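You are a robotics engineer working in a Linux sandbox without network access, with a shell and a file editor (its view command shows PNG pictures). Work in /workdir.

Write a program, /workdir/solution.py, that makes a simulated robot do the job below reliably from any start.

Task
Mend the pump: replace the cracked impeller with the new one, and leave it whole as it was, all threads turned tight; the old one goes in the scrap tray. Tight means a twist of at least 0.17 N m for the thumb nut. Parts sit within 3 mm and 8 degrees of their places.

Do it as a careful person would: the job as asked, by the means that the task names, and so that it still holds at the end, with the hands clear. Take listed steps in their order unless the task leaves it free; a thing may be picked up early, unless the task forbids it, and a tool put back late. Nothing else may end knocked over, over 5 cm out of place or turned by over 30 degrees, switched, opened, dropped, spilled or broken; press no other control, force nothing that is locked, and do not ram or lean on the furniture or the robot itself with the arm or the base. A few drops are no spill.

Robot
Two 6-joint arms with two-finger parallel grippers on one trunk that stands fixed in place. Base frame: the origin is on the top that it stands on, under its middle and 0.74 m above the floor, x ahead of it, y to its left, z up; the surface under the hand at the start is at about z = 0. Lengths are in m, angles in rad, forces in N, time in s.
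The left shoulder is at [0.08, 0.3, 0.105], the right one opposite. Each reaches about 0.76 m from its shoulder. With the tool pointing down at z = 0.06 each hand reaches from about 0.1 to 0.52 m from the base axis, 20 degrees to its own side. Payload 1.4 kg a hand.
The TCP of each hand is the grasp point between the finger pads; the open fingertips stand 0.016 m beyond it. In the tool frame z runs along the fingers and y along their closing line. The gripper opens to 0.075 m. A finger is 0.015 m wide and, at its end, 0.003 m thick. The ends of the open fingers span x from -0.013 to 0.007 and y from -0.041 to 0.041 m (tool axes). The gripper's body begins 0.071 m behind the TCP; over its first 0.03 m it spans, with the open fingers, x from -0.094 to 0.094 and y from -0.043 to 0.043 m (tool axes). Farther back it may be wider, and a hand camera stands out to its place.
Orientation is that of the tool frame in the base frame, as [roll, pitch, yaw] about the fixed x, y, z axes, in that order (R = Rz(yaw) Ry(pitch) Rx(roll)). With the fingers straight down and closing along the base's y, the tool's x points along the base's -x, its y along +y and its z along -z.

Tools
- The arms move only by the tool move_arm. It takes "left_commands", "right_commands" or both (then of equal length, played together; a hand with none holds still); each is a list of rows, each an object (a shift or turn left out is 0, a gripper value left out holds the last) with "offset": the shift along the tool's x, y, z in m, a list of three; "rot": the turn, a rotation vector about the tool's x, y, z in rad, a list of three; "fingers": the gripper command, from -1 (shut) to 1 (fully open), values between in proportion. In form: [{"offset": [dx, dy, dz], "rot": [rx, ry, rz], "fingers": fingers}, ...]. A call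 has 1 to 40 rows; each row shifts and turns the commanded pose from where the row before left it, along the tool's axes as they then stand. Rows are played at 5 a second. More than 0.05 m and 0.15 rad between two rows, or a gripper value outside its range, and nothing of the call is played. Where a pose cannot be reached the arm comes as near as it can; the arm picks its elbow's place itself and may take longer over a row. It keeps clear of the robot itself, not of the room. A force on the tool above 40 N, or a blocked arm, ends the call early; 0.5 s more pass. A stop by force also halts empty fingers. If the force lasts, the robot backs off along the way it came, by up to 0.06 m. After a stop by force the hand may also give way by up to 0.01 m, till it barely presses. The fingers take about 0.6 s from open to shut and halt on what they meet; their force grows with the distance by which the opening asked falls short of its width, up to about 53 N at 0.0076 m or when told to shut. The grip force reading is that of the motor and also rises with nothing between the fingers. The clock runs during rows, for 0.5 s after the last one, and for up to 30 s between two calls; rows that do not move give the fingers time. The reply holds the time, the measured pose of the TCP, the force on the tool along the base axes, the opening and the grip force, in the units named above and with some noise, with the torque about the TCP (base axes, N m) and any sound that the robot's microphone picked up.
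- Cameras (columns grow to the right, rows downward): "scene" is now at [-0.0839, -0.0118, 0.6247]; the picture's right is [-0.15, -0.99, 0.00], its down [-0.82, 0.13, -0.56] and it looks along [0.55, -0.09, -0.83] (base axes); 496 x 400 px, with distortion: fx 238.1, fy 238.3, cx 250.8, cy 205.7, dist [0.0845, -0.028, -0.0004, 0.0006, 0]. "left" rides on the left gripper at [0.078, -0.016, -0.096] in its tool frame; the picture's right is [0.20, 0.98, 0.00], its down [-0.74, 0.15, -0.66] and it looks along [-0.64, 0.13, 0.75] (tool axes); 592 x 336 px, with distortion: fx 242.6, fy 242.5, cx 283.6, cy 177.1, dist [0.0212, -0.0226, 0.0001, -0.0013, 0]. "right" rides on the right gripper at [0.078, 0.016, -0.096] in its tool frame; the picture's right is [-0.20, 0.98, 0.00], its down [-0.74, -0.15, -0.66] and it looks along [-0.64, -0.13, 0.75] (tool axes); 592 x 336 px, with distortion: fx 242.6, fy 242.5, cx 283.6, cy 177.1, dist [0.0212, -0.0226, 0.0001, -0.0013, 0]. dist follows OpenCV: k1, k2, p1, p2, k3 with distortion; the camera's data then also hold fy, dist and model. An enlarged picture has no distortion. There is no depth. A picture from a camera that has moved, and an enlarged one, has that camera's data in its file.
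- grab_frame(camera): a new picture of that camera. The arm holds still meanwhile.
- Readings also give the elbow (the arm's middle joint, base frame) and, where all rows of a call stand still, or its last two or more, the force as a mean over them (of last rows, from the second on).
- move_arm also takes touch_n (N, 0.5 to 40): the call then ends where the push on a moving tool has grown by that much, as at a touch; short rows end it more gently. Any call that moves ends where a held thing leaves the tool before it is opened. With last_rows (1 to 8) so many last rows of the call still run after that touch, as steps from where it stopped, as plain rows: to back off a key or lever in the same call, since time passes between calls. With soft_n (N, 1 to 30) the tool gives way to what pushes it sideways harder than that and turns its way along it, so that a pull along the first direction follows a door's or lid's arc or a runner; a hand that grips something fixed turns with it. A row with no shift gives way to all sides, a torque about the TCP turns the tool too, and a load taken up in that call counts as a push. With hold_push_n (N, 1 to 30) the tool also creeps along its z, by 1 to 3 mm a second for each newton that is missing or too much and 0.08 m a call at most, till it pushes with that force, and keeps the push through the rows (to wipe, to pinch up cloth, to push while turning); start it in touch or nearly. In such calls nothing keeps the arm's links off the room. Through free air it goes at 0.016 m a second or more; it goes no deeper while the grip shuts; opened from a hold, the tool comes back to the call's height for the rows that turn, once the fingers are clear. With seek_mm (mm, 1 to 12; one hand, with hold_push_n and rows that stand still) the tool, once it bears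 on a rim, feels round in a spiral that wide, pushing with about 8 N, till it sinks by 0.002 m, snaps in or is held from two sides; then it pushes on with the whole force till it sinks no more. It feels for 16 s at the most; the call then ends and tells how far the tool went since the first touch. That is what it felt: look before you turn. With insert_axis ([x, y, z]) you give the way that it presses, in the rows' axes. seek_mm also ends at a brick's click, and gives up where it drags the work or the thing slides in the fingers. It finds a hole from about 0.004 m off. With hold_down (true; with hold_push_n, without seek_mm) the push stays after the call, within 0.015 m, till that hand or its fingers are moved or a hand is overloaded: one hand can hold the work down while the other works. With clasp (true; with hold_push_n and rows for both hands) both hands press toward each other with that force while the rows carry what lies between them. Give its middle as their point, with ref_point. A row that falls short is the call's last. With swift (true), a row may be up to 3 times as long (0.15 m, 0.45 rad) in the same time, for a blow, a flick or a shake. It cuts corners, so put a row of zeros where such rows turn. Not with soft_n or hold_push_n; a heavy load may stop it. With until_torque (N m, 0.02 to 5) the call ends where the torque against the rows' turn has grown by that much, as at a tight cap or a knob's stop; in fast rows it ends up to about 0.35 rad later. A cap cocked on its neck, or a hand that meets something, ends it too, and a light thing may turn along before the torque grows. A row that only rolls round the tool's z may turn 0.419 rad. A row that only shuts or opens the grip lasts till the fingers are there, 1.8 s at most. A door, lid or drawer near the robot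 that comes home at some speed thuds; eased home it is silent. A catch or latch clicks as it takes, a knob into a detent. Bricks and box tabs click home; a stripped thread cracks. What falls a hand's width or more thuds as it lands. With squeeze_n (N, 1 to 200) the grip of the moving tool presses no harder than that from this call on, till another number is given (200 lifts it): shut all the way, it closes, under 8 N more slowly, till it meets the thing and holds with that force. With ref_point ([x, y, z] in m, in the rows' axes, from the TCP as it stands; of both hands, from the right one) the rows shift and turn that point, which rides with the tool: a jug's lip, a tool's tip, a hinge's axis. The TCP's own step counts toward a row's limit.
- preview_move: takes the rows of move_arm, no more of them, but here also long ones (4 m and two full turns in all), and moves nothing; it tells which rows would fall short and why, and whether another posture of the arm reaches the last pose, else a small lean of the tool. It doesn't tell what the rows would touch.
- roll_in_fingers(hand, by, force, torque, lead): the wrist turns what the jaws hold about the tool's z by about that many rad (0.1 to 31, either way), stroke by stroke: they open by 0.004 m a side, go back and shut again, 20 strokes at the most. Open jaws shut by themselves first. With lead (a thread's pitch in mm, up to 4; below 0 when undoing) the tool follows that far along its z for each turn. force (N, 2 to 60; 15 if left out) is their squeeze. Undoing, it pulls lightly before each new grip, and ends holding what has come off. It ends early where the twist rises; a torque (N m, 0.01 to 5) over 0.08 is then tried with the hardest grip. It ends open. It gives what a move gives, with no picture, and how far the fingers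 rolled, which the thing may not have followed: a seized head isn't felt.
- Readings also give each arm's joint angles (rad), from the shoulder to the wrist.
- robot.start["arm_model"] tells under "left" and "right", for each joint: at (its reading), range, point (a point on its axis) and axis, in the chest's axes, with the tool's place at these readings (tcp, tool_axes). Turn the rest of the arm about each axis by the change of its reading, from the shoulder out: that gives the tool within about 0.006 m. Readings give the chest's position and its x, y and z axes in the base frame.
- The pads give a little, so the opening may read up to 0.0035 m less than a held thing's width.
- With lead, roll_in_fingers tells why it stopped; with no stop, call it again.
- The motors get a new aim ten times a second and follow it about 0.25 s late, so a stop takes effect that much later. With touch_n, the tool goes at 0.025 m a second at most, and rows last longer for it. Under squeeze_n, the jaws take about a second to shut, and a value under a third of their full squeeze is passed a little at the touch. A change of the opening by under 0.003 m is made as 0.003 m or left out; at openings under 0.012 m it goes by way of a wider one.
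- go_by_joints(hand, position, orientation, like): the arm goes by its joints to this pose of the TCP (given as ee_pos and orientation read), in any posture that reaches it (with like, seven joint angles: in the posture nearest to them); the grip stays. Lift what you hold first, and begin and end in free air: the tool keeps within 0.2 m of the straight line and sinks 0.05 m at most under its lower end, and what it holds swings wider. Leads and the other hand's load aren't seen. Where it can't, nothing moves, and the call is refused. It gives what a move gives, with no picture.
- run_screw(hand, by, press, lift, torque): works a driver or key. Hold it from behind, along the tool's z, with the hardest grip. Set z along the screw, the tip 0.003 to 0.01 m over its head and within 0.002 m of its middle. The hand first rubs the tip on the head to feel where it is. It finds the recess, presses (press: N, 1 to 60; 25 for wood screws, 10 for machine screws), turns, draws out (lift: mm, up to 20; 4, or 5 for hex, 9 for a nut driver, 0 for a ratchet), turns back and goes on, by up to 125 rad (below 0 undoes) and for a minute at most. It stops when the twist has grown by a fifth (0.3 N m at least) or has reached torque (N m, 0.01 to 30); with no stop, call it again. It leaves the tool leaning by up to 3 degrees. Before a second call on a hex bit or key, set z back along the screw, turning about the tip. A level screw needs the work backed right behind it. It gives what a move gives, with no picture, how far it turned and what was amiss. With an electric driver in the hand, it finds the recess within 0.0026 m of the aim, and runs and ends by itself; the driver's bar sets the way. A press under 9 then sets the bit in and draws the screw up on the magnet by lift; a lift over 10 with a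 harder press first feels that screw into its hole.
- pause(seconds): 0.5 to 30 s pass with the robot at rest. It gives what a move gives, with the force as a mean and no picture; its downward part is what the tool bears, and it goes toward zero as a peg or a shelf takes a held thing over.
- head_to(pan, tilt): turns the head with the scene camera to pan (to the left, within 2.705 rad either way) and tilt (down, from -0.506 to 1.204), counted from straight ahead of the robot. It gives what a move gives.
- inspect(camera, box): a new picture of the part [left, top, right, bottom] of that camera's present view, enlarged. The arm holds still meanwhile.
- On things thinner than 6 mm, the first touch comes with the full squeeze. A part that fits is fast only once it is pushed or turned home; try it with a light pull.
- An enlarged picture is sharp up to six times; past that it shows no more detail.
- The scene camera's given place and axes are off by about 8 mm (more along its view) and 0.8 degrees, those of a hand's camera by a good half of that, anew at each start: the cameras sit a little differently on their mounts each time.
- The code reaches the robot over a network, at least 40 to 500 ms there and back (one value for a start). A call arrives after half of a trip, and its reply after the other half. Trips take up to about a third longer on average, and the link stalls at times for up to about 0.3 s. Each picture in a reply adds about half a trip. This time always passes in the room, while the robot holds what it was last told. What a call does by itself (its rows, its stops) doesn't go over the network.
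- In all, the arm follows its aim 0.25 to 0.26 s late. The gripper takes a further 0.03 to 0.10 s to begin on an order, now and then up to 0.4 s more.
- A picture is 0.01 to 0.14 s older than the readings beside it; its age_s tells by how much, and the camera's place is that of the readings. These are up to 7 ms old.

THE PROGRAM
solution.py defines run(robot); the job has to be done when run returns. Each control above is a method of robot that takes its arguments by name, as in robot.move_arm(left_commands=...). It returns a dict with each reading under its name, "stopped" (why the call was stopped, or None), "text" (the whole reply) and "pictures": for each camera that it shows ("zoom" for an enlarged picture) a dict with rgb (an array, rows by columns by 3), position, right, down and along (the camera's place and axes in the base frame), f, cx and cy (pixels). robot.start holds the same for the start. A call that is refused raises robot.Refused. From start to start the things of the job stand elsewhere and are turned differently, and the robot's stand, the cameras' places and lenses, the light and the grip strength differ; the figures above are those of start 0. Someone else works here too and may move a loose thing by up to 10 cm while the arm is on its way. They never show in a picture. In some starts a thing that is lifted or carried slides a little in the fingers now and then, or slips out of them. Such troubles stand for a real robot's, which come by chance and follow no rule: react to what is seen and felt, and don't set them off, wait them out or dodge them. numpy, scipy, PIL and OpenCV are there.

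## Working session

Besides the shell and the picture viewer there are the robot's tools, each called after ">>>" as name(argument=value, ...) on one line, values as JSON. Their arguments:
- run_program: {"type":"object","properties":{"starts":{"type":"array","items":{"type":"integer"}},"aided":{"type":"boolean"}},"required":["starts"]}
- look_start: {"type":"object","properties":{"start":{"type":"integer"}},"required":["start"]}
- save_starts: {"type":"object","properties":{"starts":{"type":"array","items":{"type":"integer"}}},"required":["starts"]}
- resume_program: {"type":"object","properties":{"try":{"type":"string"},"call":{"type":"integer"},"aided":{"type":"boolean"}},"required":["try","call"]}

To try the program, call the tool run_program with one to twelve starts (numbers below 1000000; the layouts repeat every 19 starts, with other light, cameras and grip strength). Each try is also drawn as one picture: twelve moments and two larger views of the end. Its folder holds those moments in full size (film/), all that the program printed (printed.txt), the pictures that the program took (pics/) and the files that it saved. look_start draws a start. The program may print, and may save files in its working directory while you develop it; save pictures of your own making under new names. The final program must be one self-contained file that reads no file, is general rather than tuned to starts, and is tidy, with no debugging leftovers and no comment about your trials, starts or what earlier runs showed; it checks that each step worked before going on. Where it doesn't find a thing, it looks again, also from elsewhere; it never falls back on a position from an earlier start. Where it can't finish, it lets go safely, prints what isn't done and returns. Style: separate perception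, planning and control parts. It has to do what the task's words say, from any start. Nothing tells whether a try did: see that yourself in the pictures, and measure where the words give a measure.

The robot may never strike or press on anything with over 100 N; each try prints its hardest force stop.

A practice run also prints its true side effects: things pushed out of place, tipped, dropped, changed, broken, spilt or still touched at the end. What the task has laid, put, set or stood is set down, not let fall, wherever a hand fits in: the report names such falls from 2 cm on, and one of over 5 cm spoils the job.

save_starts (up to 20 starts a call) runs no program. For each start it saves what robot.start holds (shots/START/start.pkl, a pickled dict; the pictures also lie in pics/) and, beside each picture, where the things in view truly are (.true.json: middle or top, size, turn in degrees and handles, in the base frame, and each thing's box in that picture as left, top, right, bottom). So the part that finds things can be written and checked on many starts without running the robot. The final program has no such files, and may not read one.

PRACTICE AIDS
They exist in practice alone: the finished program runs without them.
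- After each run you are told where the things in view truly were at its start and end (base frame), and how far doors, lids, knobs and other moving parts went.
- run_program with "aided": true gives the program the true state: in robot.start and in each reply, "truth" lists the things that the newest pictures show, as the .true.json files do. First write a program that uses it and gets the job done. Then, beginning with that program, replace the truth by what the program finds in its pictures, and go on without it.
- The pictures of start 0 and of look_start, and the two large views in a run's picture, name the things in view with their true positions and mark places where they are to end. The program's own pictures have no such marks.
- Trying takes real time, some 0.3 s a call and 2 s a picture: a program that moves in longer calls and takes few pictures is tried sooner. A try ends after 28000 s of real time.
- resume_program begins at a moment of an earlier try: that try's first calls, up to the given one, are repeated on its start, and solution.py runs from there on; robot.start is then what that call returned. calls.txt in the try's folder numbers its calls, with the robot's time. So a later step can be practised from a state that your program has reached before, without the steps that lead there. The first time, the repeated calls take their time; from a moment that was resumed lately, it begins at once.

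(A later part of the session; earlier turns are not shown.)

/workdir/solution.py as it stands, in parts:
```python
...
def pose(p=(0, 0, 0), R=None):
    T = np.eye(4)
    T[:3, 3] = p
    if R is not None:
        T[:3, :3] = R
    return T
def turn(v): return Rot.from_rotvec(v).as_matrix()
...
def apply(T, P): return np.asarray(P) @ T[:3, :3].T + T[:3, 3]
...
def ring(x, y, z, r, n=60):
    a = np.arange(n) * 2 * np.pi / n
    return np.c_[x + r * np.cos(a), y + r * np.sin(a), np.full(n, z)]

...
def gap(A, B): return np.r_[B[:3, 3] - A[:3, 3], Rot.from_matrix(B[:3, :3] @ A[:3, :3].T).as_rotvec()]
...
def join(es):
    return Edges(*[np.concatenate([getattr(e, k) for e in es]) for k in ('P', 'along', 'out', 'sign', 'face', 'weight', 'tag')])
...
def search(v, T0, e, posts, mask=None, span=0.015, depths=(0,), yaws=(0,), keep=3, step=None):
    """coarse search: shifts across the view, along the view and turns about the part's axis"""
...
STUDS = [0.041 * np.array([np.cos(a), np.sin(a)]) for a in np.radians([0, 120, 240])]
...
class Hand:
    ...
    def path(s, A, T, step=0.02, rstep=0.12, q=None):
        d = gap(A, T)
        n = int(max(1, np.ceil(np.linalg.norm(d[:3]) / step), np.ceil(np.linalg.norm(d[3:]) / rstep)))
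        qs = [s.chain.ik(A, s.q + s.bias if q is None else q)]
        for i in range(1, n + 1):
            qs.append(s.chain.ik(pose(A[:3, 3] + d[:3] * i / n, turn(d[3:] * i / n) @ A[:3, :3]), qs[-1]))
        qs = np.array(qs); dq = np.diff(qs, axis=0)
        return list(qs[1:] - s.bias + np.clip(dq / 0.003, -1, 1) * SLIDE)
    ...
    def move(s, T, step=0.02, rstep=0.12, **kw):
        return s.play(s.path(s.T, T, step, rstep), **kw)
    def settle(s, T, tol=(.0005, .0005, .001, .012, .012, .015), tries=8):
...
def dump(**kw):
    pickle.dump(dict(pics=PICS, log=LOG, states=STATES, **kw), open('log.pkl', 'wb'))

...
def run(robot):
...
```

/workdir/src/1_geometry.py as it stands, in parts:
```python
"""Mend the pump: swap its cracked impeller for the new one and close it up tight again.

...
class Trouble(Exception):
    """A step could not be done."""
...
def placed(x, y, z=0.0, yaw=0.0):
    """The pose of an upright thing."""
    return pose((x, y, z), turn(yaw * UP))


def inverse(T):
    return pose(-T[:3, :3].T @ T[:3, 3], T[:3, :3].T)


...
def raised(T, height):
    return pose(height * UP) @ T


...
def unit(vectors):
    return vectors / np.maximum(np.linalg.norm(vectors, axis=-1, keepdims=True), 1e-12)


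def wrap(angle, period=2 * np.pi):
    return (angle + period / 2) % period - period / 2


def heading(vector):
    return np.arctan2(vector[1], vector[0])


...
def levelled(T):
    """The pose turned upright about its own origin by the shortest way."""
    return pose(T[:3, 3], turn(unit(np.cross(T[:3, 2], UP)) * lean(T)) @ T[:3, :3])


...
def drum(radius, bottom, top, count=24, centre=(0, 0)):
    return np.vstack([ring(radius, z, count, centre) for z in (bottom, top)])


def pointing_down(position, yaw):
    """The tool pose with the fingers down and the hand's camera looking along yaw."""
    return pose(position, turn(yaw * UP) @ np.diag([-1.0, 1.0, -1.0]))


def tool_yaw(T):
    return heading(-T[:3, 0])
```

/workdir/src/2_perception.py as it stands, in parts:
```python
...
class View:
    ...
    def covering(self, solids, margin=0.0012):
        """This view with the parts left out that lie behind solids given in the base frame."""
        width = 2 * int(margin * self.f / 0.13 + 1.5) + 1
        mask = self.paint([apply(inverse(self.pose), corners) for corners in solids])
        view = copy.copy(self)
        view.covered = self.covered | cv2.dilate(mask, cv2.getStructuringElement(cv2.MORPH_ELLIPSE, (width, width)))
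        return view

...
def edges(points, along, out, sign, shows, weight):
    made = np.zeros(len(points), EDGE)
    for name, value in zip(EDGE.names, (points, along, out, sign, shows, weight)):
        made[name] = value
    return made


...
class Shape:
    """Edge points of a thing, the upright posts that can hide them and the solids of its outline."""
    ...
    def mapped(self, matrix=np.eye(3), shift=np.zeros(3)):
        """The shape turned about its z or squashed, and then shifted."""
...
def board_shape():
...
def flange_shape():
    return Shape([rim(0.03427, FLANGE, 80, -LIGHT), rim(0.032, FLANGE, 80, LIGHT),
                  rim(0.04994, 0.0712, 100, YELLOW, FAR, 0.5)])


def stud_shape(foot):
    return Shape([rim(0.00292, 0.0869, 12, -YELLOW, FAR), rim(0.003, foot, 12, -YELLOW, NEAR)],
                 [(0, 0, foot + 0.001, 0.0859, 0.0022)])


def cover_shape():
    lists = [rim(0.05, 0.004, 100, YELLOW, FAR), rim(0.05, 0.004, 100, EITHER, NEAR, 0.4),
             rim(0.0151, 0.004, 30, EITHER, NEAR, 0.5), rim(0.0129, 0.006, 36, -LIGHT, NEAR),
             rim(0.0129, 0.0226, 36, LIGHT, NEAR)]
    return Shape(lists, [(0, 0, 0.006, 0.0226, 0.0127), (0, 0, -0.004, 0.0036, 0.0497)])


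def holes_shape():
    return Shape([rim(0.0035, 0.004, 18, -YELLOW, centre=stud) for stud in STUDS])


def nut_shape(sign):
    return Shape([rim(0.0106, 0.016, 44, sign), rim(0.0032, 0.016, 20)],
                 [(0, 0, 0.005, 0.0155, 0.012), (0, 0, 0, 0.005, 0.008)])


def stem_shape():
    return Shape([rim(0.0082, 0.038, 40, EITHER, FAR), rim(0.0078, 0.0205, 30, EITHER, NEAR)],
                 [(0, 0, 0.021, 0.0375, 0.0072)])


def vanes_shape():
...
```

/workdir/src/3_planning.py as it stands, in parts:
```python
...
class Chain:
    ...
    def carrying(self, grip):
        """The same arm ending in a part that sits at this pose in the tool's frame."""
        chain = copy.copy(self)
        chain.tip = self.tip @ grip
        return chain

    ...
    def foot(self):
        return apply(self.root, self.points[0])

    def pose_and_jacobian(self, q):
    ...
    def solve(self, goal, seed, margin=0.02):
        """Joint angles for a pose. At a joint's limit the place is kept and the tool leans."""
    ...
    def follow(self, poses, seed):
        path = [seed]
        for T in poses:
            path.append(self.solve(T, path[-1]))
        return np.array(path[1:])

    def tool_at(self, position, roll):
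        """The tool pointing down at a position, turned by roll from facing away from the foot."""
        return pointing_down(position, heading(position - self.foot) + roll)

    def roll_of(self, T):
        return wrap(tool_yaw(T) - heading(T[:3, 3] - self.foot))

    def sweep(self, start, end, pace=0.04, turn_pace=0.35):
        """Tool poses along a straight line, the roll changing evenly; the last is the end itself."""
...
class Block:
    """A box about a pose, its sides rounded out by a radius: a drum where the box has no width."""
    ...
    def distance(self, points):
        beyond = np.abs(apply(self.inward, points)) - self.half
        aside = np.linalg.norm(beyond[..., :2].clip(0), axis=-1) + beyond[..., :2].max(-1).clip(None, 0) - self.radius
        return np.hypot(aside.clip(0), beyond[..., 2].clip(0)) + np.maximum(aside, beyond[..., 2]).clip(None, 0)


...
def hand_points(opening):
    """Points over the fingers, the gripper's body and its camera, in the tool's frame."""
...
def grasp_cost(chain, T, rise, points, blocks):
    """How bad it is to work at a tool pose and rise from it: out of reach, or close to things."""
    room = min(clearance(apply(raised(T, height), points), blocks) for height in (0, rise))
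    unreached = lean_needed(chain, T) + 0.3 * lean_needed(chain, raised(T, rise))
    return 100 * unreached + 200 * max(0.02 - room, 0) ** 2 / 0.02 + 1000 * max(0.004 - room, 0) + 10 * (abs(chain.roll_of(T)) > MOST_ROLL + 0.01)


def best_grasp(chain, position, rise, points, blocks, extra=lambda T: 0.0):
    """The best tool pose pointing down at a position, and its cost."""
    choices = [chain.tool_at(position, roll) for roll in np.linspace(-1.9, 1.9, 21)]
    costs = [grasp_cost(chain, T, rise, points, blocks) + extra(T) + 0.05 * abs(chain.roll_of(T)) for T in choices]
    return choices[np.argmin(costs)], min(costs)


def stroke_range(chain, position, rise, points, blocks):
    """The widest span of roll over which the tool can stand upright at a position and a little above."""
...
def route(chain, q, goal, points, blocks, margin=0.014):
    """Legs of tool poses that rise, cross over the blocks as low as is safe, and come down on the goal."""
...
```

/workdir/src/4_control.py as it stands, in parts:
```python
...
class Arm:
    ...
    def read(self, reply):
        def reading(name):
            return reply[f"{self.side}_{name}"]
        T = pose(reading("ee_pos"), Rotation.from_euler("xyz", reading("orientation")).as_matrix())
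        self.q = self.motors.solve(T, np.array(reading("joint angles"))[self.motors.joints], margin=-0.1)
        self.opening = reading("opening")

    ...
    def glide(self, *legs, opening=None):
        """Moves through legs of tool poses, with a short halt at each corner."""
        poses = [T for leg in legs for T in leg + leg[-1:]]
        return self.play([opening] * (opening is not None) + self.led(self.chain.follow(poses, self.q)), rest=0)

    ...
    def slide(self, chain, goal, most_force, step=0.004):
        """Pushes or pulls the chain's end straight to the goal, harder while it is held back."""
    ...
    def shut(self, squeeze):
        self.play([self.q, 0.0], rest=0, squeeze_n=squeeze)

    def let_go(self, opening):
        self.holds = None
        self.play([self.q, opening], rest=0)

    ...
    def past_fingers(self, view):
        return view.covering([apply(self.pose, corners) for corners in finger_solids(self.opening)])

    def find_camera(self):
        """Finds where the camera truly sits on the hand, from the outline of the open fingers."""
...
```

```bash
cd /workdir; cat > src/5_job.py <<'E'

# ======================================================================================
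# The job
# ======================================================================================

PITCH = 0.001            # of the studs' thread, per turn
THREAD_START = 0.082     # height of a nut's foot where its thread takes
TIGHT, TWIST = 0.17, 0.4  # N m: what is asked for, and what the arm aims at


class Part:
    """A loose part: its size, how to hold it and where it is."""

    def __init__(self, name, shape, radius, height, hold_at, width, squeeze, period=None, soft=False):
        self.name, self.shape, self.radius, self.height = name, shape, radius, height
        self.hold_at, self.width, self.squeeze, self.period, self.soft = hold_at, width, squeeze, period, soft
        self.least_width, self.open_width = width * (0.3 if soft else 0.75), width + 0.02
        self.pose = self.grip = None
        self.fitted = True

    def bounds(self, margin=0.0):
        return drum(self.radius + margin, -margin / 2, self.height + margin / 2)

    def grasp_point(self):
        return apply(self.pose, self.hold_at * UP)


class Job:
    def __init__(self, robot):
        self.robot = robot
        self.arms = [Arm(robot, side) for side in ("left", "right")]
        self.nuts = [Part(f"thumb nut {k + 1}", nut_shape(EITHER), 0.0115, 0.016, 0.0245, 0.023, 30) for k in range(3)]
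        self.cover = Part("cover", cover_shape() + holes_shape(), 0.05, 0.025, 0.0235, 0.026, 40, 2 * np.pi / 3)
        self.old = Part("cracked impeller", stem_shape(), 0.0275, 0.039, 0.042, 0.016, 45)
        self.new = Part("new impeller", stem_shape() + vanes_shape(), 0.0275, 0.039, 0.042, 0.016, 30, np.pi / 3, soft=True)
        self.new.fitted = False
        self.parts = self.nuts + [self.cover, self.old, self.new]
        self.pump = self.tray = self.leaflet = None
        self.sighted, self.away = set(), set()

    # ---- what is where

    def on_pump(self, offset=(0, 0, 0), z=0.0, yaw=0.0):
        return self.pump @ placed(*offset[:2], z, yaw)

    def pump_shape(self, leave_out=None):
        """The pump as it stands now; a part that is being worked on only hides what is behind it."""
        shape = board_shape()
        if not self.cover.fitted:
            inside = self.old.fitted or self.new.fitted
            shape += flange_shape() + Shape(posts=[(0, 0, FLANGE, 0.089, 0.0085)] * inside)
            return sum((stud_shape(FLANGE).mapped(shift=stud) for stud in STUDS), shape)
        shape += cover_shape().mapped(shift=FLANGE * UP)
        for nut, stud in zip(self.nuts, STUDS):
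            if not nut.fitted:
                shape += stud_shape(COVER_TOP).mapped(shift=stud)
                continue
            standing = nut_shape(-YELLOW).mapped(shift=stud + nut.pose[2, 3] * UP)
            shape += Shape(posts=standing.posts) if nut is leave_out else standing
        return shape

    def blocks(self, arm, leave_out=(), pump=True):
        """What an arm has to keep clear of."""
        other = next(each for each in self.arms if each is not arm)
        found = [self.leaflet, Block.standing(np.eye(4), 1.0, radius=0.05),
                 Block(other.pose @ pose((0, 0, -0.13)), (0.1, 0.055, 0.15))]
        found += [Block.standing(placed(*each.chain.foot[:2]), 0.15, radius=0.07) for each in self.arms]
        if "tray" not in leave_out:
            found.append(Block.standing(self.tray, TRAY_TOP, TRAY_HALF))
        if pump:
            found += [Block.standing(self.pump, BOARD_TOP + 0.002, BOARD_HALF), Block.standing(self.pump, 0.062, (0.014, 0.087)),
                      Block.standing(self.pump, 0.089, radius=0.05)]
        for part in self.parts:
            if part not in leave_out and part is not arm.holds and part.pose is not None and (pump or not part.fitted):
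                tall = part is self.cover
                found.append(Block.standing(levelled(part.pose), 0.004 if tall else part.height, radius=part.radius))
                found += [Block.standing(levelled(part.pose), part.height, radius=0.015)] * tall
        return found

    def load_points(self, arm):
        points = hand_points(arm.opening)
        return np.vstack([points, apply(arm.holds.grip, arm.holds.bounds())]) if arm.holds else points

    # ---- moving about

    def travel(self, arm, goal, opening=None, leave_out=()):
        """Takes an arm to a tool pose over everything in between; the other arm makes way first."""
        for other in self.arms:
            if other is not arm and other.side in self.away:
                self.go_home(other)
        self.away.add(arm.side)
        points = self.load_points(arm) if opening is None else np.vstack([hand_points(arm.opening), hand_points(opening)])
        for _ in range(3):
            legs = route(arm.chain, arm.q, goal, points, self.blocks(arm, leave_out))
            if arm.glide(*legs[:1]) if False else arm.glide(*legs, opening=opening):
                return
        raise Trouble(f"the {arm.side} arm is blocked")

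    def go_home(self, arm):
        self.away.discard(arm.side)
        arm.glide(*route(arm.chain, arm.q, arm.home, self.load_points(arm), self.blocks(arm)))

    def resting_place(self, arm, part):
        """A free place on the table, near the pump and in easy reach."""
        spots = np.array(list(itertools.product(np.arange(0.12, 0.45, 0.015), np.arange(-0.33, 0.34, 0.015), [0.002])))
        blocks = self.blocks(arm, [part])
        room = np.min([block.distance(spots) for block in blocks], axis=0) - part.radius
        reach = np.linalg.norm((spots - arm.chain.foot)[:, :2], axis=1)
        offset = spots - self.pump[:3, 3]
        costs = (np.linalg.norm(offset, axis=1) + 0.3 * offset[:, 0].clip(0) + 2 * (0.045 - room).clip(0) + 20 * (0.02 - room).clip(0)
                 + 3 * (0.2 - reach).clip(0) + 3 * (reach - 0.38).clip(0))
        choices = []
        for k in np.argsort(costs)[:12]:
            spot = spots[k] * (1, 1, 0)
            _, cost = best_grasp(arm.chain, spot + part.hold_at * UP, 0.04, hand_points(part.open_width), blocks)
            choices.append((costs[k] + 0.05 * cost, tuple(spot)))
        return np.array(min(choices)[1])

    # ---- looking from the hand

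    def sight_pump(self, arm, leave_out=None, span=0.006):
        """Calibrates an arm on the pump where it stands; gives the picture with its camera put right."""
        for span in (span, 0.02, 0.04):
            margin = 0.006 + span
            view = arm.look(apply(self.pump, np.vstack([ring(0.055 + margin, 0.06), ring(0.04 + margin, 0.1)])))
            clear = arm.past_fingers(view)
            if arm.holds:
                clear = clear.covering([apply(arm.pose @ arm.holds.grip, arm.holds.bounds(0.001))])
            fit = locate(clear, self.pump_shape(leave_out), self.pump, span, depth=0.6 * span * (span > 0.01))
            if fit.support > 0.5:
                arm.correct(self.pump @ inverse(fit.pose) @ arm.pose)
                view.pose = arm.pose @ arm.mount
                return view
        raise Trouble("the pump was not recognised from the hand")

    def meet_pump(self, arm):
        """An arm's first look at the pump, from a safe distance."""
        if arm.side in self.sighted:
            return
        if not arm.find_camera():
            raise Trouble(f"the fingers were not recognised in the {arm.side} camera")
        centre = self.pump[:3, 3]
        spot = centre + 0.04 * unit((arm.chain.foot - centre) * (1, 1, 0)) + 0.145 * UP
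        self.travel(arm, best_grasp(arm.chain, spot, 0, hand_points(WIDEST), self.blocks(arm))[0])
        self.sight_pump(arm, span=0.035)
        self.sight_pump(arm)
        self.sighted.add(arm.side)

    def regard_grip(self, arm, view=None):
        """Measures how the held part sits in the fingers."""
        part = arm.holds
        view = view or arm.look(apply(arm.pose @ part.grip, part.bounds(0.012)))
        squash = (part.grip[1, :3], (arm.opening + 0.0011) / part.width) if part.soft else None
        spread = (0.003, 0.003, 0.003, 0.03, 0.03, 0.1 if part.period else 1e-3)
        fit = locate(arm.past_fingers(view), part.shape, arm.pose @ part.grip, 0.003, spread=spread, squash=squash)
        if fit.support > 0.4:
            part.grip = inverse(arm.pose) @ fit.pose
        return fit.support > 0.4

    # ---- picking and placing

    def close_on(self, arm, part):
        """Shuts the fingers on a part; tells whether they met it."""
        arm.shut(part.squeeze)
        if not part.least_width < arm.opening < part.width + 0.003:
            return False
        if part.period is None:
            part.pose = pose(part.pose[:3, 3], levelled(part.pose)[:3, :3] @ turn(UP * (tool_yaw(arm.pose) - heading(part.pose[:3, 0]))))
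        arm.holds, part.grip = part, inverse(arm.pose) @ part.pose
        part.grip[1, 3] = 0
        return True

    def come_down_on(self, arm, part, goal, opening):
        """Lowers the open fingers round a part that stands right under them."""
        above = raised(goal, part.height - part.hold_at + 0.016 + 0.004)
        if np.linalg.norm(gap(arm.pose, above)[:3]) > 0.004:
            arm.move(above, opening=opening)
        arm.settle(arm.chain, above, (0.0015, 0.0015, 0.005, 0.02, 0.02, 0.05), tries=4)
        arm.move(goal, 0.006)
        arm.settle(arm.chain, goal, (0.002, 0.002, 0.0018, 0.02, 0.02, 0.05), tries=3)
        return abs(arm.pose[2, 3] - goal[2, 3]) < 0.004

    def take_from_pump(self, arm, part, roll, opening, lift):
        """Grips a part that sits in the pump; the tool is to rise by lift afterwards."""
        goal = arm.chain.tool_at(part.grasp_point(), roll)
        self.travel(arm, raised(goal, part.height - part.hold_at + 0.026), opening)
        for _ in range(3):
            self.sight_pump(arm)
            if self.come_down_on(arm, part, goal, opening) and self.close_on(arm, part):
                return
            arm.let_go(opening)
            arm.move(raised(goal, 0.018))
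        raise Trouble(f"the {part.name} could not be gripped")

    def pick_up(self, arm, part, extra=lambda T: 0.0):
        """Finds a part that stands loose, grips it and lifts it a little."""
        for _ in range(5):
            points, blocks = hand_points(part.open_width), self.blocks(arm, [part])
            goal, _ = best_grasp(arm.chain, part.grasp_point(), 0.04, points, blocks, extra)
            self.travel(arm, raised(goal, 0.04), part.open_width)
            for span in (0.02, 0.005):
                view = arm.past_fingers(arm.look(apply(part.pose, part.bounds(span + 0.008))))
                yaws = np.arange(-0.5, 0.5, 0.125 / part.period) * part.period if part.period and span > 0.01 else (0,)
                fit = locate(view, part.shape, part.pose, span, 0.004, yaws, (0.02, 0.02, 0.003, 0.01, 0.01, 0.3 if part.period else 1e-3))
                if fit.support < 0.45:
                    break
                part.pose = fit.pose
                goal = pointing_down(part.grasp_point(), tool_yaw(goal))
                if span > 0.01:
                    goal, _ = best_grasp(arm.chain, part.grasp_point(), 0.04, points, blocks, extra)
                    self.travel(arm, raised(goal, part.height - part.hold_at + 0.024), leave_out=[part])
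            else:
                if self.come_down_on(arm, part, goal, part.open_width) and self.close_on(arm, part):
                    arm.move(raised(arm.pose, 0.015))
                    return
                arm.let_go(part.open_width)
                arm.move(raised(goal, 0.04))
                continue
            self.search(part)
        raise Trouble(f"the {part.name} could not be picked up")

    def set_down(self, arm, spot, leave_out=()):
        """Stands the held part on a spot, feeling for the surface, and rises from it."""
        part = arm.holds
        blocks = self.blocks(arm, leave_out)
        tool, _ = best_grasp(arm.chain, spot + part.hold_at * UP, 0.04, hand_points(part.open_width), blocks)
        goal = pose(spot, levelled(tool @ part.grip)[:3, :3])
        self.travel(arm, raised(goal, 0.02) @ inverse(part.grip), leave_out=leave_out)
        self.regard_grip(arm)
        chain = arm.chain.carrying(part.grip)
        arm.move(raised(goal, 0.004) @ inverse(part.grip), 0.006)
        arm.slide(chain, raised(goal, -0.012), most_force=2)
        part.pose = levelled(arm.pose @ part.grip)
        arm.let_go(part.open_width)
        arm.move(raised(arm.pose, part.height - part.hold_at + 0.028), 0.012)

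    def mate(self, arm, contact, sink):
        """Brings the held part over the pose where it meets the pump and lets it sink in that far."""
        part = arm.holds
        hover = 0.004
        self.travel(arm, raised(contact, 0.012) @ inverse(part.grip))
        for aside in [(0, 0), (0, 0)] + [0.0012 * spot[:2] for spot in ring(1, 0, 6)]:
            aim = pose((*aside, 0)) @ contact
            for looks in range(5):
                self.regard_grip(arm, self.sight_pump(arm))
                chain = arm.chain.carrying(part.grip)
                q = chain.solve(aim, arm.q)
                q[SHOULDER] += hover / chain.pose_and_jacobian(q)[1][2, SHOULDER]
                above = chain.pose(q)
                miss = gap(chain.pose(arm.q), above)
                if np.hypot(*miss[:2]) < 0.0007 and abs(miss[2]) < 0.003 and np.abs(miss[3:]).max() < 0.02:
                    break
                if np.linalg.norm(miss[:3]) > 0.005:
                    arm.move(above @ inverse(part.grip), 0.004)
                arm.settle(chain, above, (0.0004, 0.0004, 0.002, 0.015, 0.015, 0.008 if part is self.cover else 0.05))
            arm.dip(chain, chain.pose(arm.q)[2, 3] - contact[2, 3] + sink, force=1.0)
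            if chain.pose(arm.q)[2, 3] < contact[2, 3] - 0.6 * sink:
                return chain, levelled(pose(np.r_[contact[:2, 3], 0], chain.pose(arm.q)[:3, :3]))
            arm.move(raised(aim, 0.007) @ inverse(part.grip), 0.004)
        raise Trouble(f"the {part.name} would not go in")

    # ---- the thumb nuts

    def nut_rolls(self, arm, nut, stud):
        position = self.on_pump(stud, COVER_TOP + nut.hold_at)[:3, 3]
        low, high = stroke_range(arm.chain, position, 0.008, hand_points(NUT_OPENING), self.blocks(arm, pump=False))
        if high - low < 0.5:
            raise Trouble(f"there is no room to turn the {nut.name}")
        return low, high

    def wind(self, arm, nut, roll, push=0.0):
        """Turns a gripped nut until the tool has this roll, following its thread."""
        start = arm.chain.roll_of(arm.pose)
        rise = (roll - start) * PITCH / (2 * np.pi)
        centre = np.r_[nut.pose[:2, 3], arm.pose[2, 3]]
        poses = arm.chain.sweep(arm.chain.tool_at(centre, start), arm.chain.tool_at(centre + (rise - push) * UP, roll), turn_pace=0.38)
        arm.play(arm.led(arm.chain.follow(poses, arm.q)), rest=0)
        return wrap(arm.chain.roll_of(arm.pose) - roll) + roll - start

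    def swing_back(self, arm, nut, roll, trim):
        """Opens the fingers and turns them back round a nut; trim learns what the swing misses by."""
        arm.holds = None
        goal = arm.chain.tool_at(nut.grasp_point(), roll)
        start = arm.chain.tool_at(nut.grasp_point(), arm.chain.roll_of(arm.pose))
        poses = arm.chain.sweep(start, pose(trim) @ goal, turn_pace=0.38)
        arm.play([arm.q, NUT_OPENING] + arm.led(arm.chain.follow(poses, arm.q)), rest=0)
        trim[:] = np.clip(trim + 0.5 * gap(arm.pose, goal)[:3], -0.003, 0.003)
        return goal

    def gauge_nut(self, arm, nut, stud):
        """Measures how high a nut stands on its stud."""
        view = arm.past_fingers(self.sight_pump(arm, nut))
        fit = locate(view, nut_shape(-YELLOW), self.on_pump(stud, nut.pose[2, 3]), 0.003, spread=(0.0002, 0.0002, 0.004, 0.003, 0.003, 1e-3))
        if fit.support > 0.4:
            nut.pose = self.on_pump(stud, fit.pose[2, 3])

    def regrip(self, arm, nut, stud, roll, trim, look):
        self.swing_back(arm, nut, roll, trim)
        for _ in range(3):
            if look:
                self.gauge_nut(arm, nut, stud)
            arm.settle(arm.chain, arm.chain.tool_at(nut.grasp_point(), roll), (0.0025, 0.0025, 0.002, 0.025, 0.025, 0.1), tries=3)
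            if self.close_on(arm, nut):
                return
            arm.let_go(NUT_OPENING)
            look = True
        raise Trouble(f"the {nut.name} could not be gripped")

    def unscrew(self, nut, stud):
        arm = self.worker
        low, high = self.nut_rolls(arm, nut, stud)
        self.take_from_pump(arm, nut, low, NUT_OPENING, 0)
        self.wind(arm, nut, low + 0.2)
        trim, turned = np.zeros(3), 0.2
        for strokes in itertools.count():
            angle = self.wind(arm, nut, high)
            turned += angle
            nut.pose = raised(nut.pose, angle * PITCH / (2 * np.pi))
            if nut.pose[2, 3] > THREAD_START - 0.0004:
                height = arm.pose[2, 3]
                upright = arm.chain.tool_at(np.r_[arm.pose[:2, 3], height], high)
                arm.move(raised(upright, 0.007))
                if arm.pose[2, 3] > height + 0.0015:
                    arm.slide(arm.chain, raised(upright, 0.011), most_force=7)
                    if arm.pose[2, 3] > height + 0.007:
                        break
                    arm.move(upright)
            if turned > 14 * 2 * np.pi:
                raise Trouble(f"the {nut.name} does not come off")
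            self.regrip(arm, nut, stud, low, trim, look=strokes % 4 == 0)
        nut.fitted = False
        self.set_down(arm, self.resting_place(arm, nut))

    def screw_on(self, nut, stud):
        arm = self.worker
        low, high = self.nut_rolls(arm, nut, stud)
        self.pick_up(arm, nut)
        contact = self.on_pump(stud, STUD_TIP)
        contact = placed(*contact[:3, 3], tool_yaw(arm.chain.tool_at(contact[:3, 3], high)))
        chain, axis = self.mate(arm, contact, 0.005)
        arm.slide(chain, raised(axis, THREAD_START - 0.003), most_force=2)
        nut.fitted, nut.pose = True, self.on_pump(stud, chain.pose(arm.q)[2, 3])
        trim = np.zeros(3)
        for strokes in range(40):
            angle = self.wind(arm, nut, low, push=0.002 * (nut.pose[2, 3] > THREAD_START - 0.0015))
            nut.pose = raised(nut.pose, angle * PITCH / (2 * np.pi))
            self.regrip(arm, nut, stud, high, trim, look=True)
            if nut.pose[2, 3] < COVER_TOP + 0.001:
                break

    # ---- the cover and the impellers

    def free_roll(self, arm, part, lift):
        tool, _ = best_grasp(arm.chain, part.grasp_point() + lift * UP, 0.012, hand_points(part.open_width), self.blocks(arm, pump=False))
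        return arm.chain.roll_of(tool)

    def draw_out(self, arm, part, lift, most_force):
        self.meet_pump(arm)
        self.take_from_pump(arm, part, self.free_roll(arm, part, lift), part.open_width, lift)
        chain = arm.chain.carrying(part.grip)
        if not arm.slide(chain, raised(part.pose, lift), most_force):
            raise Trouble(f"the {part.name} is stuck")
        part.fitted = False

    def take_off_cover(self):
        self.draw_out(self.worker, self.cover, 0.02, 20)
        self.set_down(self.worker, self.resting_place(self.worker, self.cover))

    def scrap_old(self):
        arm = self.arm_for(self.old.grasp_point() + 0.03 * UP, self.tray[:3, 3] + 0.06 * UP)
        self.draw_out(arm, self.old, 0.028, 33)
        self.set_down(arm, self.tray[:3, 3] + TRAY_FLOOR * UP, ["tray"])

    def entry_cost(self, arm, part, T, height):
        """The cost of the best pose in which a part gripped by tool pose T can meet the pump, and that pose."""
        grip = inverse(T) @ levelled(part.pose) if arm.holds is None else part.grip
        points, blocks, choices = hand_points(part.open_width), self.blocks(arm, pump=False), []
        for yaw in np.arange(0, 2 * np.pi - 0.01, part.period):
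            contact = self.on_pump(z=height, yaw=yaw + self.vane_angle * (part is self.new))
            tool = contact @ inverse(grip)
            if abs(arm.chain.roll_of(tool)) < MOST_ROLL - 0.1:
                choices.append((grasp_cost(arm.chain, raised(tool, 0.005), 0.01, points, blocks), contact))
        return min(choices + [(1e3, None)], key=lambda choice: choice[0])

    def put_in(self, arm, part, height, seat, most_force):
        self.meet_pump(arm)
        self.pick_up(arm, part, lambda T: self.entry_cost(arm, part, T, height)[0])
        chain, axis = self.mate(arm, self.entry_cost(arm, part, arm.pose, height)[1], 0.005)
        arm.slide(chain, raised(axis, seat + 0.002), most_force)
        arm.slide(chain, raised(axis, seat - 0.004), 5)
        part.fitted, part.pose = True, raised(axis, chain.pose(arm.q)[2, 3])
        arm.let_go(part.open_width)
        arm.move(raised(arm.pose, 0.025), 0.012)

    def fit_new(self):
        arm = self.arm_for(self.new.grasp_point() + 0.02 * UP, self.on_pump(z=0.12)[:3, 3])
        self.put_in(arm, self.new, SHAFT_TIP - 0.002, SEAT, 30)

    def put_on_cover(self):
        self.put_in(self.worker, self.cover, STUD_TIP, FLANGE, 12)

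    def arm_for(self, *positions):
        def cost(arm):
            blocks = [self.leaflet]
            return sum(best_grasp(arm.chain, position, 0.01, hand_points(0.04), blocks)[1]
                       + np.linalg.norm(position - arm.chain.foot) for position in positions)
        return min(self.arms, key=cost)

    def begin(self):
        self.survey()
        self.worker = min(self.arms, key=lambda arm: np.linalg.norm(arm.chain.foot - self.pump[:3, 3]))
        self.cover.pose, self.old.pose = self.on_pump(z=FLANGE), self.on_pump(z=SEAT)
        for nut, stud in zip(self.nuts, STUDS):
            nut.pose = self.on_pump(stud, COVER_TOP)
        self.vane_angle = np.pi / 6
        self.meet_pump(self.worker)

    def steps(self):
        nuts = list(zip(self.nuts, STUDS))
        return ([("find the parts", self.begin)]
                + [(f"take off {nut.name}", self.unscrew, nut, stud) for nut, stud in nuts]
                + [("take off the cover", self.take_off_cover), ("scrap the cracked impeller", self.scrap_old),
                   ("fit the new impeller", self.fit_new), ("put the cover on", self.put_on_cover)]
                + [(f"screw on {nut.name}", self.screw_on, nut, stud) for nut, stud in nuts])


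NUT_OPENING = 0.034

E
cat > src/harness.py <<'E'

# ---------------------------------------------------------------- development harness
import pickle, traceback, time, sys
np.set_printoptions(precision=4, suppress=True, linewidth=200)
PICS = []
def log(*a):
    with open('log.txt', 'a') as f: print(*a, file=f)
def mm(v): return '[' + ' '.join('%.1f' % (1000 * x) for x in v) + ']'
def dg(v): return '[' + ' '.join('%.1f' % np.degrees(x) for x in v) + ']'
class Counted:
    def __init__(s, robot, n=0): s.robot, s.n, s.start, s.Refused, s.last = robot, n, robot.start, robot.Refused, robot.start
    def __getattr__(s, k):
        if k.startswith('__'): raise AttributeError(k)
        def f(**kw):
            s.n += 1
            r = getattr(s.robot, k)(**kw)
            if 'time_s' in r and 'left_ee_pos' in r: s.last = r
            if r.get('truth'): s.truth = r['truth']
            extra = [l for l in r['text'].split('\n') if not l.startswith(('left_', 'right_', 'chest', 'head', 'time_s', 'left joints', 'right joints'))]
            if k in ('move_arm', 'go_by_joints') and (r.get('stopped') or extra): log('!!', s.n, k, r.get('stopped'), *extra)
            return r
        return f
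def caller(depth=2):
    names = []; f = sys._getframe(depth)
    while f and len(names) < 3:
        if f.f_code.co_name not in ('wrapper', 'glide', 'run', '<lambda>', 'drive'): names.append(f.f_code.co_name)
        f = f.f_back
    return '<'.join(names)
_play = Arm.play
def play(s, *a, **k):
    try: return _play(s, *a, **k)
    finally:
        T = s.pose; r = s.robot.last; P = T @ s.holds.grip if s.holds else None
        log(s.robot.n, '%.0f' % r['time_s'], s.side[0], caller(), mm(T[:3, 3]), dg(T[:2, 2]), 'roll %.2f' % s.chain.roll_of(T), 'lag', (s.lag * 1000).round().astype(int),
            'f', r[s.side + '_wrist_force'], 'mz', r[s.side + '_wrist_torque'][2], 'w', s.opening, *(['part', mm(P[:3, 3])] if s.holds else []))
Arm.play = play
_locate = locate
def locate(view, shape, guess, *a, **k):
    t = time.time(); fit = _locate(view, shape, guess, *a, **k); d = gap(guess, fit.pose)
    log('   fit', len(PICS), caller(), '%.2f' % fit.support, fit.count, 'at', mm(fit.pose[:3, 3]), 'by', mm(d[:3]), dg(d[3:]), '%.1fs' % (time.time() - t))
    v = copy.copy(view); v.channels = None; v.rgb = cv2.imencode('.png', view.rgb)[1]; v.covered = cv2.imencode('.png', view.covered)[1]
    PICS.append(dict(view=v.__dict__, edges=shape.edges.tobytes(), posts=shape.posts, solids=shape.solids, guess=guess, a=a, k=k, fit=fit.pose, support=fit.support, tag=caller()))
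    return fit
_correct = Arm.correct
def correct(s, T):
    d = gap(s.pose, T); _correct(s, T)
    log('   corrected', mm(d[:3]), dg(d[3:]), 'bias', dg(s.errors[:6]), mm(s.errors[6:8]), dg(s.errors[8:]))
Arm.correct = correct
def true_survey(s):
    tr = {t['name']: t for t in s.robot.start['truth']}
    at = lambda n, dy=0: placed(*tr[n]['centre'][:2], 0, np.radians(tr[n]['yaw'] + dy))
    s.pump, s.tray, s.new.pose = at('pump cover', 90), at('scrap tray'), at('new impeller')
    s.leaflet = Block(at('pump leaflet', 90) @ pose((-.096, 0, 0), turn([0, np.radians(27), 0])) @ pose((.05, 0, .15)), (.05, .21, .15))
def true_search(s, part):
    s.robot.grab_frame(camera='scene')
    ts = [t for t in s.robot.truth if t['name'].replace('pump ', '') in part.name and 'centre' in t]
    t = min(ts, key=lambda t: np.linalg.norm(t['centre'] - part.pose[:3, 3])); log('TRUE SEARCH', t)
    part.pose = placed(*t['centre'][:2], 0, np.radians(t['yaw']))
if not hasattr(Job, 'survey'): Job.survey = true_survey
if not hasattr(Job, 'search'): Job.search = true_search
CLASSES = {c.__name__: c for c in (Job, Arm, Part, Chain, Block, Shape, View)}
class Saver(pickle.Pickler):
    def persistent_id(s, o):
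        if isinstance(o, Counted): return 'robot'
        if isinstance(o, type) and o.__name__ in CLASSES: return o.__name__
class Loader(pickle.Unpickler):
    def persistent_load(s, k): return s.robot if k == 'robot' else CLASSES[k]
def checkpoint(job, k):
    Saver(open('ck_%s.pkl' % k, 'wb')).dump((job, job.robot.n, job.robot.start.get('arm_model')))
    log('CHECKPOINT', k, 'call', job.robot.n)
def restore(robot, path):
    l = Loader(open('/workdir/runs/' + path, 'rb')); l.robot = Counted(robot)
    job, l.robot.n, _ = l.load()
    return job
def drive(robot, ck=None, first=0, last=99, then=None):
    job = restore(robot, ck) if ck else Job(Counted(robot))
    try:
        for k, (name, step, *args) in list(enumerate(job.steps()))[first:last + 1]:
            log('=== STEP', k, name); step(*args); checkpoint(job, k)
        if then: then(job)
    except Exception:
        log(traceback.format_exc()); print(traceback.format_exc()[-400:])
    finally:
        pickle.dump(PICS, open('fits.pkl', 'wb'))
E
cat > mk.py <<'E'
import sys,glob
src=''.join(open(f).read() for f in sorted(glob.glob('/workdir/src/[0-9]*.py')))
open('/workdir/dev/prog.py','w').write(src)
if len(sys.argv)>1:
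    a=sys.argv[1]
    src+=open('/workdir/src/harness.py').read()+'\n'+(open(a).read() if a.endswith('.py') else 'def run(robot): drive(robot, %s)\n'%a)
open('/workdir/solution.py','w').write(src.rstrip('\n')+'\n')
compile(src,'solution.py','exec')
E
python mk.py "last=8"; cat > /tmp/t.py <<'E'
import sys,pickle,json,time; sys.path.insert(0,'/workdir')
import os; os.chdir('/tmp')
from solution import *
for n in range(19):
    class R: start=pickle.load(open(f'/workdir/shots/{n}/start.pkl','rb')); Refused=Exception
    R.start['truth']=json.load(open(f'/workdir/shots/{n}/pics/000_scene.true.json'))['things']
    j=Job(R); j.meet_pump=lambda a:0; j.begin(); a=j.worker; t=time.time()
    out=[np.round(j.nut_rolls(a,nu,s),2) for nu,s in zip(j.nuts,STUDS)]; t1=time.time()
    sp=[]
    for p in j.nuts+[j.cover]:
        s=j.resting_place(a,p); p.pose=placed(*s); p.fitted=False; sp.append(s[:2].round(2))
    t2=time.time()
    a1=j.arm_for(j.old.grasp_point() + 0.03 * UP, j.tray[:3, 3] + 0.06 * UP); a2=j.arm_for(j.new.grasp_point() + 0.02 * UP, j.on_pump(z=0.12)[:3, 3])
    print(n,a.side[0],*out,*sp,a1.side[0],'%.1f'%j.free_roll(a1,j.old,.028),a2.side[0],'%.1f %.1f %.1f'%(t1-t,t2-t1,time.time()-t2))
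E
python /tmp/t.py
```

```text
0 r [-2.05  2.05] [-2.05  2.05] [-2.05  2.05] [ 0.21 -0.04] [ 0.21 -0.12] [0.21 0.02] [ 0.41 -0.21] r -0.8 r 0.1 3.1 0.5
1 r [-2.05  2.05] [-2.05  2.05] [-2.05  2.05] [ 0.17 -0.07] [0.17 0.  ] [ 0.32 -0.19] [0.12 0.08] r 0.0 l 0.1 3.1 0.5
2 l [-2.05  2.05] [-2.05  2.05] [-2.05  2.05] [0.21 0.05] [0.33 0.2 ] [ 0.21 -0.01] [0.26 0.26] l 0.6 l 0.1 3.0 0.4
3 l [-2.05  2.05] [-2.05  2.05] [-2.05  2.05] [0.12 0.02] [0.12 0.11] [0.35 0.08] [0.35 0.21] r -1.3 l 0.1 3.0 0.5
4 l [-2.05  2.05] [-2.05  2.05] [-2.05  2.05] [0.17 0.05] [0.27 0.2 ] [0.23 0.18] [0.29 0.3 ] l 0.0 l 0.1 3.1 0.4
5 r [-2.05  2.05] [-2.05  2.05] [-2.05  2.05] [ 0.17 -0.07] [0.17 0.  ] [ 0.32 -0.19] [0.12 0.08] r 0.0 l 0.1 3.0 0.5
6 l [-2.05 -1.32] [-2.05  2.05] [-2.05 -0.88] [0.21 0.  ] [0.33 0.15] [ 0.18 -0.06] [0.14 0.05] r -1.7 l 0.1 3.0 0.5
7 r [-2.05  2.05] [-2.05  2.05] [-2.05  2.05] [ 0.17 -0.07] [0.17 0.  ] [0.18 0.06] [ 0.15 -0.16] r 0.0 l 0.1 3.1 0.6
8 l [-2.05  2.05] [-2.05  2.05] [-2.05  2.05] [0.21 0.05] [0.21 0.12] [ 0.21 -0.03] [0.36 0.23] r 1.9 l 0.1 2.9 0.6
9 l [-2.05  2.05] [-2.05  2.05] [-2.05  2.05] [0.17 0.08] [0.17 0.02] [0.27 0.2 ] [0.27 0.3 ] r -1.9 l 0.1 3.1 0.5
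10 l [-2.05  2.05] [-2.05  2.05] [-2.05  2.05] [0.21 0.05] [0.21 0.12] [ 0.21 -0.03] [0.12 0.08] l 0.6 l 0.1 3.0 0.5
11 l [-2.05  2.05] [-2.05  2.05] [-2.05  2.05] [0.17 0.02] [0.27 0.15] [0.17 0.09] [0.26 0.26] r -1.0 r 0.1 3.3 0.5
12 r [-2.05  2.05] [-2.05  2.05] [-2.05  2.05] [ 0.12 -0.06] [0.12 0.02] [ 0.26 -0.22] [0.14 0.11] r 0.0 r 0.1 3.1 0.5
13 r [-2.05  2.05] [-2.05  2.05] [-2.05  2.05] [ 0.21 -0.04] [ 0.21 -0.12] [0.21 0.03] [ 0.12 -0.07] r -0.8 l 0.1 3.0 0.6
14 r [-2.05  2.05] [-2.05  2.05] [-2.05  2.05] [ 0.21 -0.04] [0.21 0.03] [ 0.21 -0.12] [ 0.39 -0.24] r -0.8 l 0.1 3.0 0.6
15 l [-2.05  2.05] [-2.05  2.05] [-2.05  2.05] [0.12 0.02] [0.12 0.11] [ 0.12 -0.04] [0.33 0.21] r -1.3 l 0.1 3.0 0.5
16 l [-2.05  2.05] [-2.05  2.05] [-2.05  2.05] [0.17 0.08] [0.17 0.  ] [0.27 0.2 ] [0.36 0.21] r -1.9 l 0.1 3.0 0.3
17 r [-2.05  2.05] [-2.05  2.05] [-2.05  2.05] [ 0.17 -0.07] [0.17 0.  ] [ 0.24 -0.19] [ 0.15 -0.16] r 0.0 r 0.1 3.1 0.5
18 l [-2.05  2.05] [-2.05  2.05] [-2.05  2.05] [0.21 0.05] [0.21 0.12] [ 0.21 -0.03] [0.33 0.23] l 0.6 l 0.1 2.9 0.5
```

```bash
cd /workdir && ls && wc -l src/*.py && cat mk.py
```

```text
build.py
dev
kin0.py
mk.py
mont.py
pics
runs
shots
solution.py
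src
start0
  101 src/1_geometry.py
  330 src/2_perception.py
  181 src/3_planning.py
  202 src/4_control.py
  428 src/5_job.py
   84 src/harness.py
 1326 total
import sys,glob
src=''.join(open(f).read() for f in sorted(glob.glob('/workdir/src/[0-9]*.py')))
open('/workdir/dev/prog.py','w').write(src)
if len(sys.argv)>1:
    a=sys.argv[1]
    src+=open('/workdir/src/harness.py').read()+'\n'+(open(a).read() if a.endswith('.py') else 'def run(robot): drive(robot, %s)\n'%a)
open('/workdir/solution.py','w').write(src.rstrip('\n')+'\n')
compile(src,'solution.py','exec')
```

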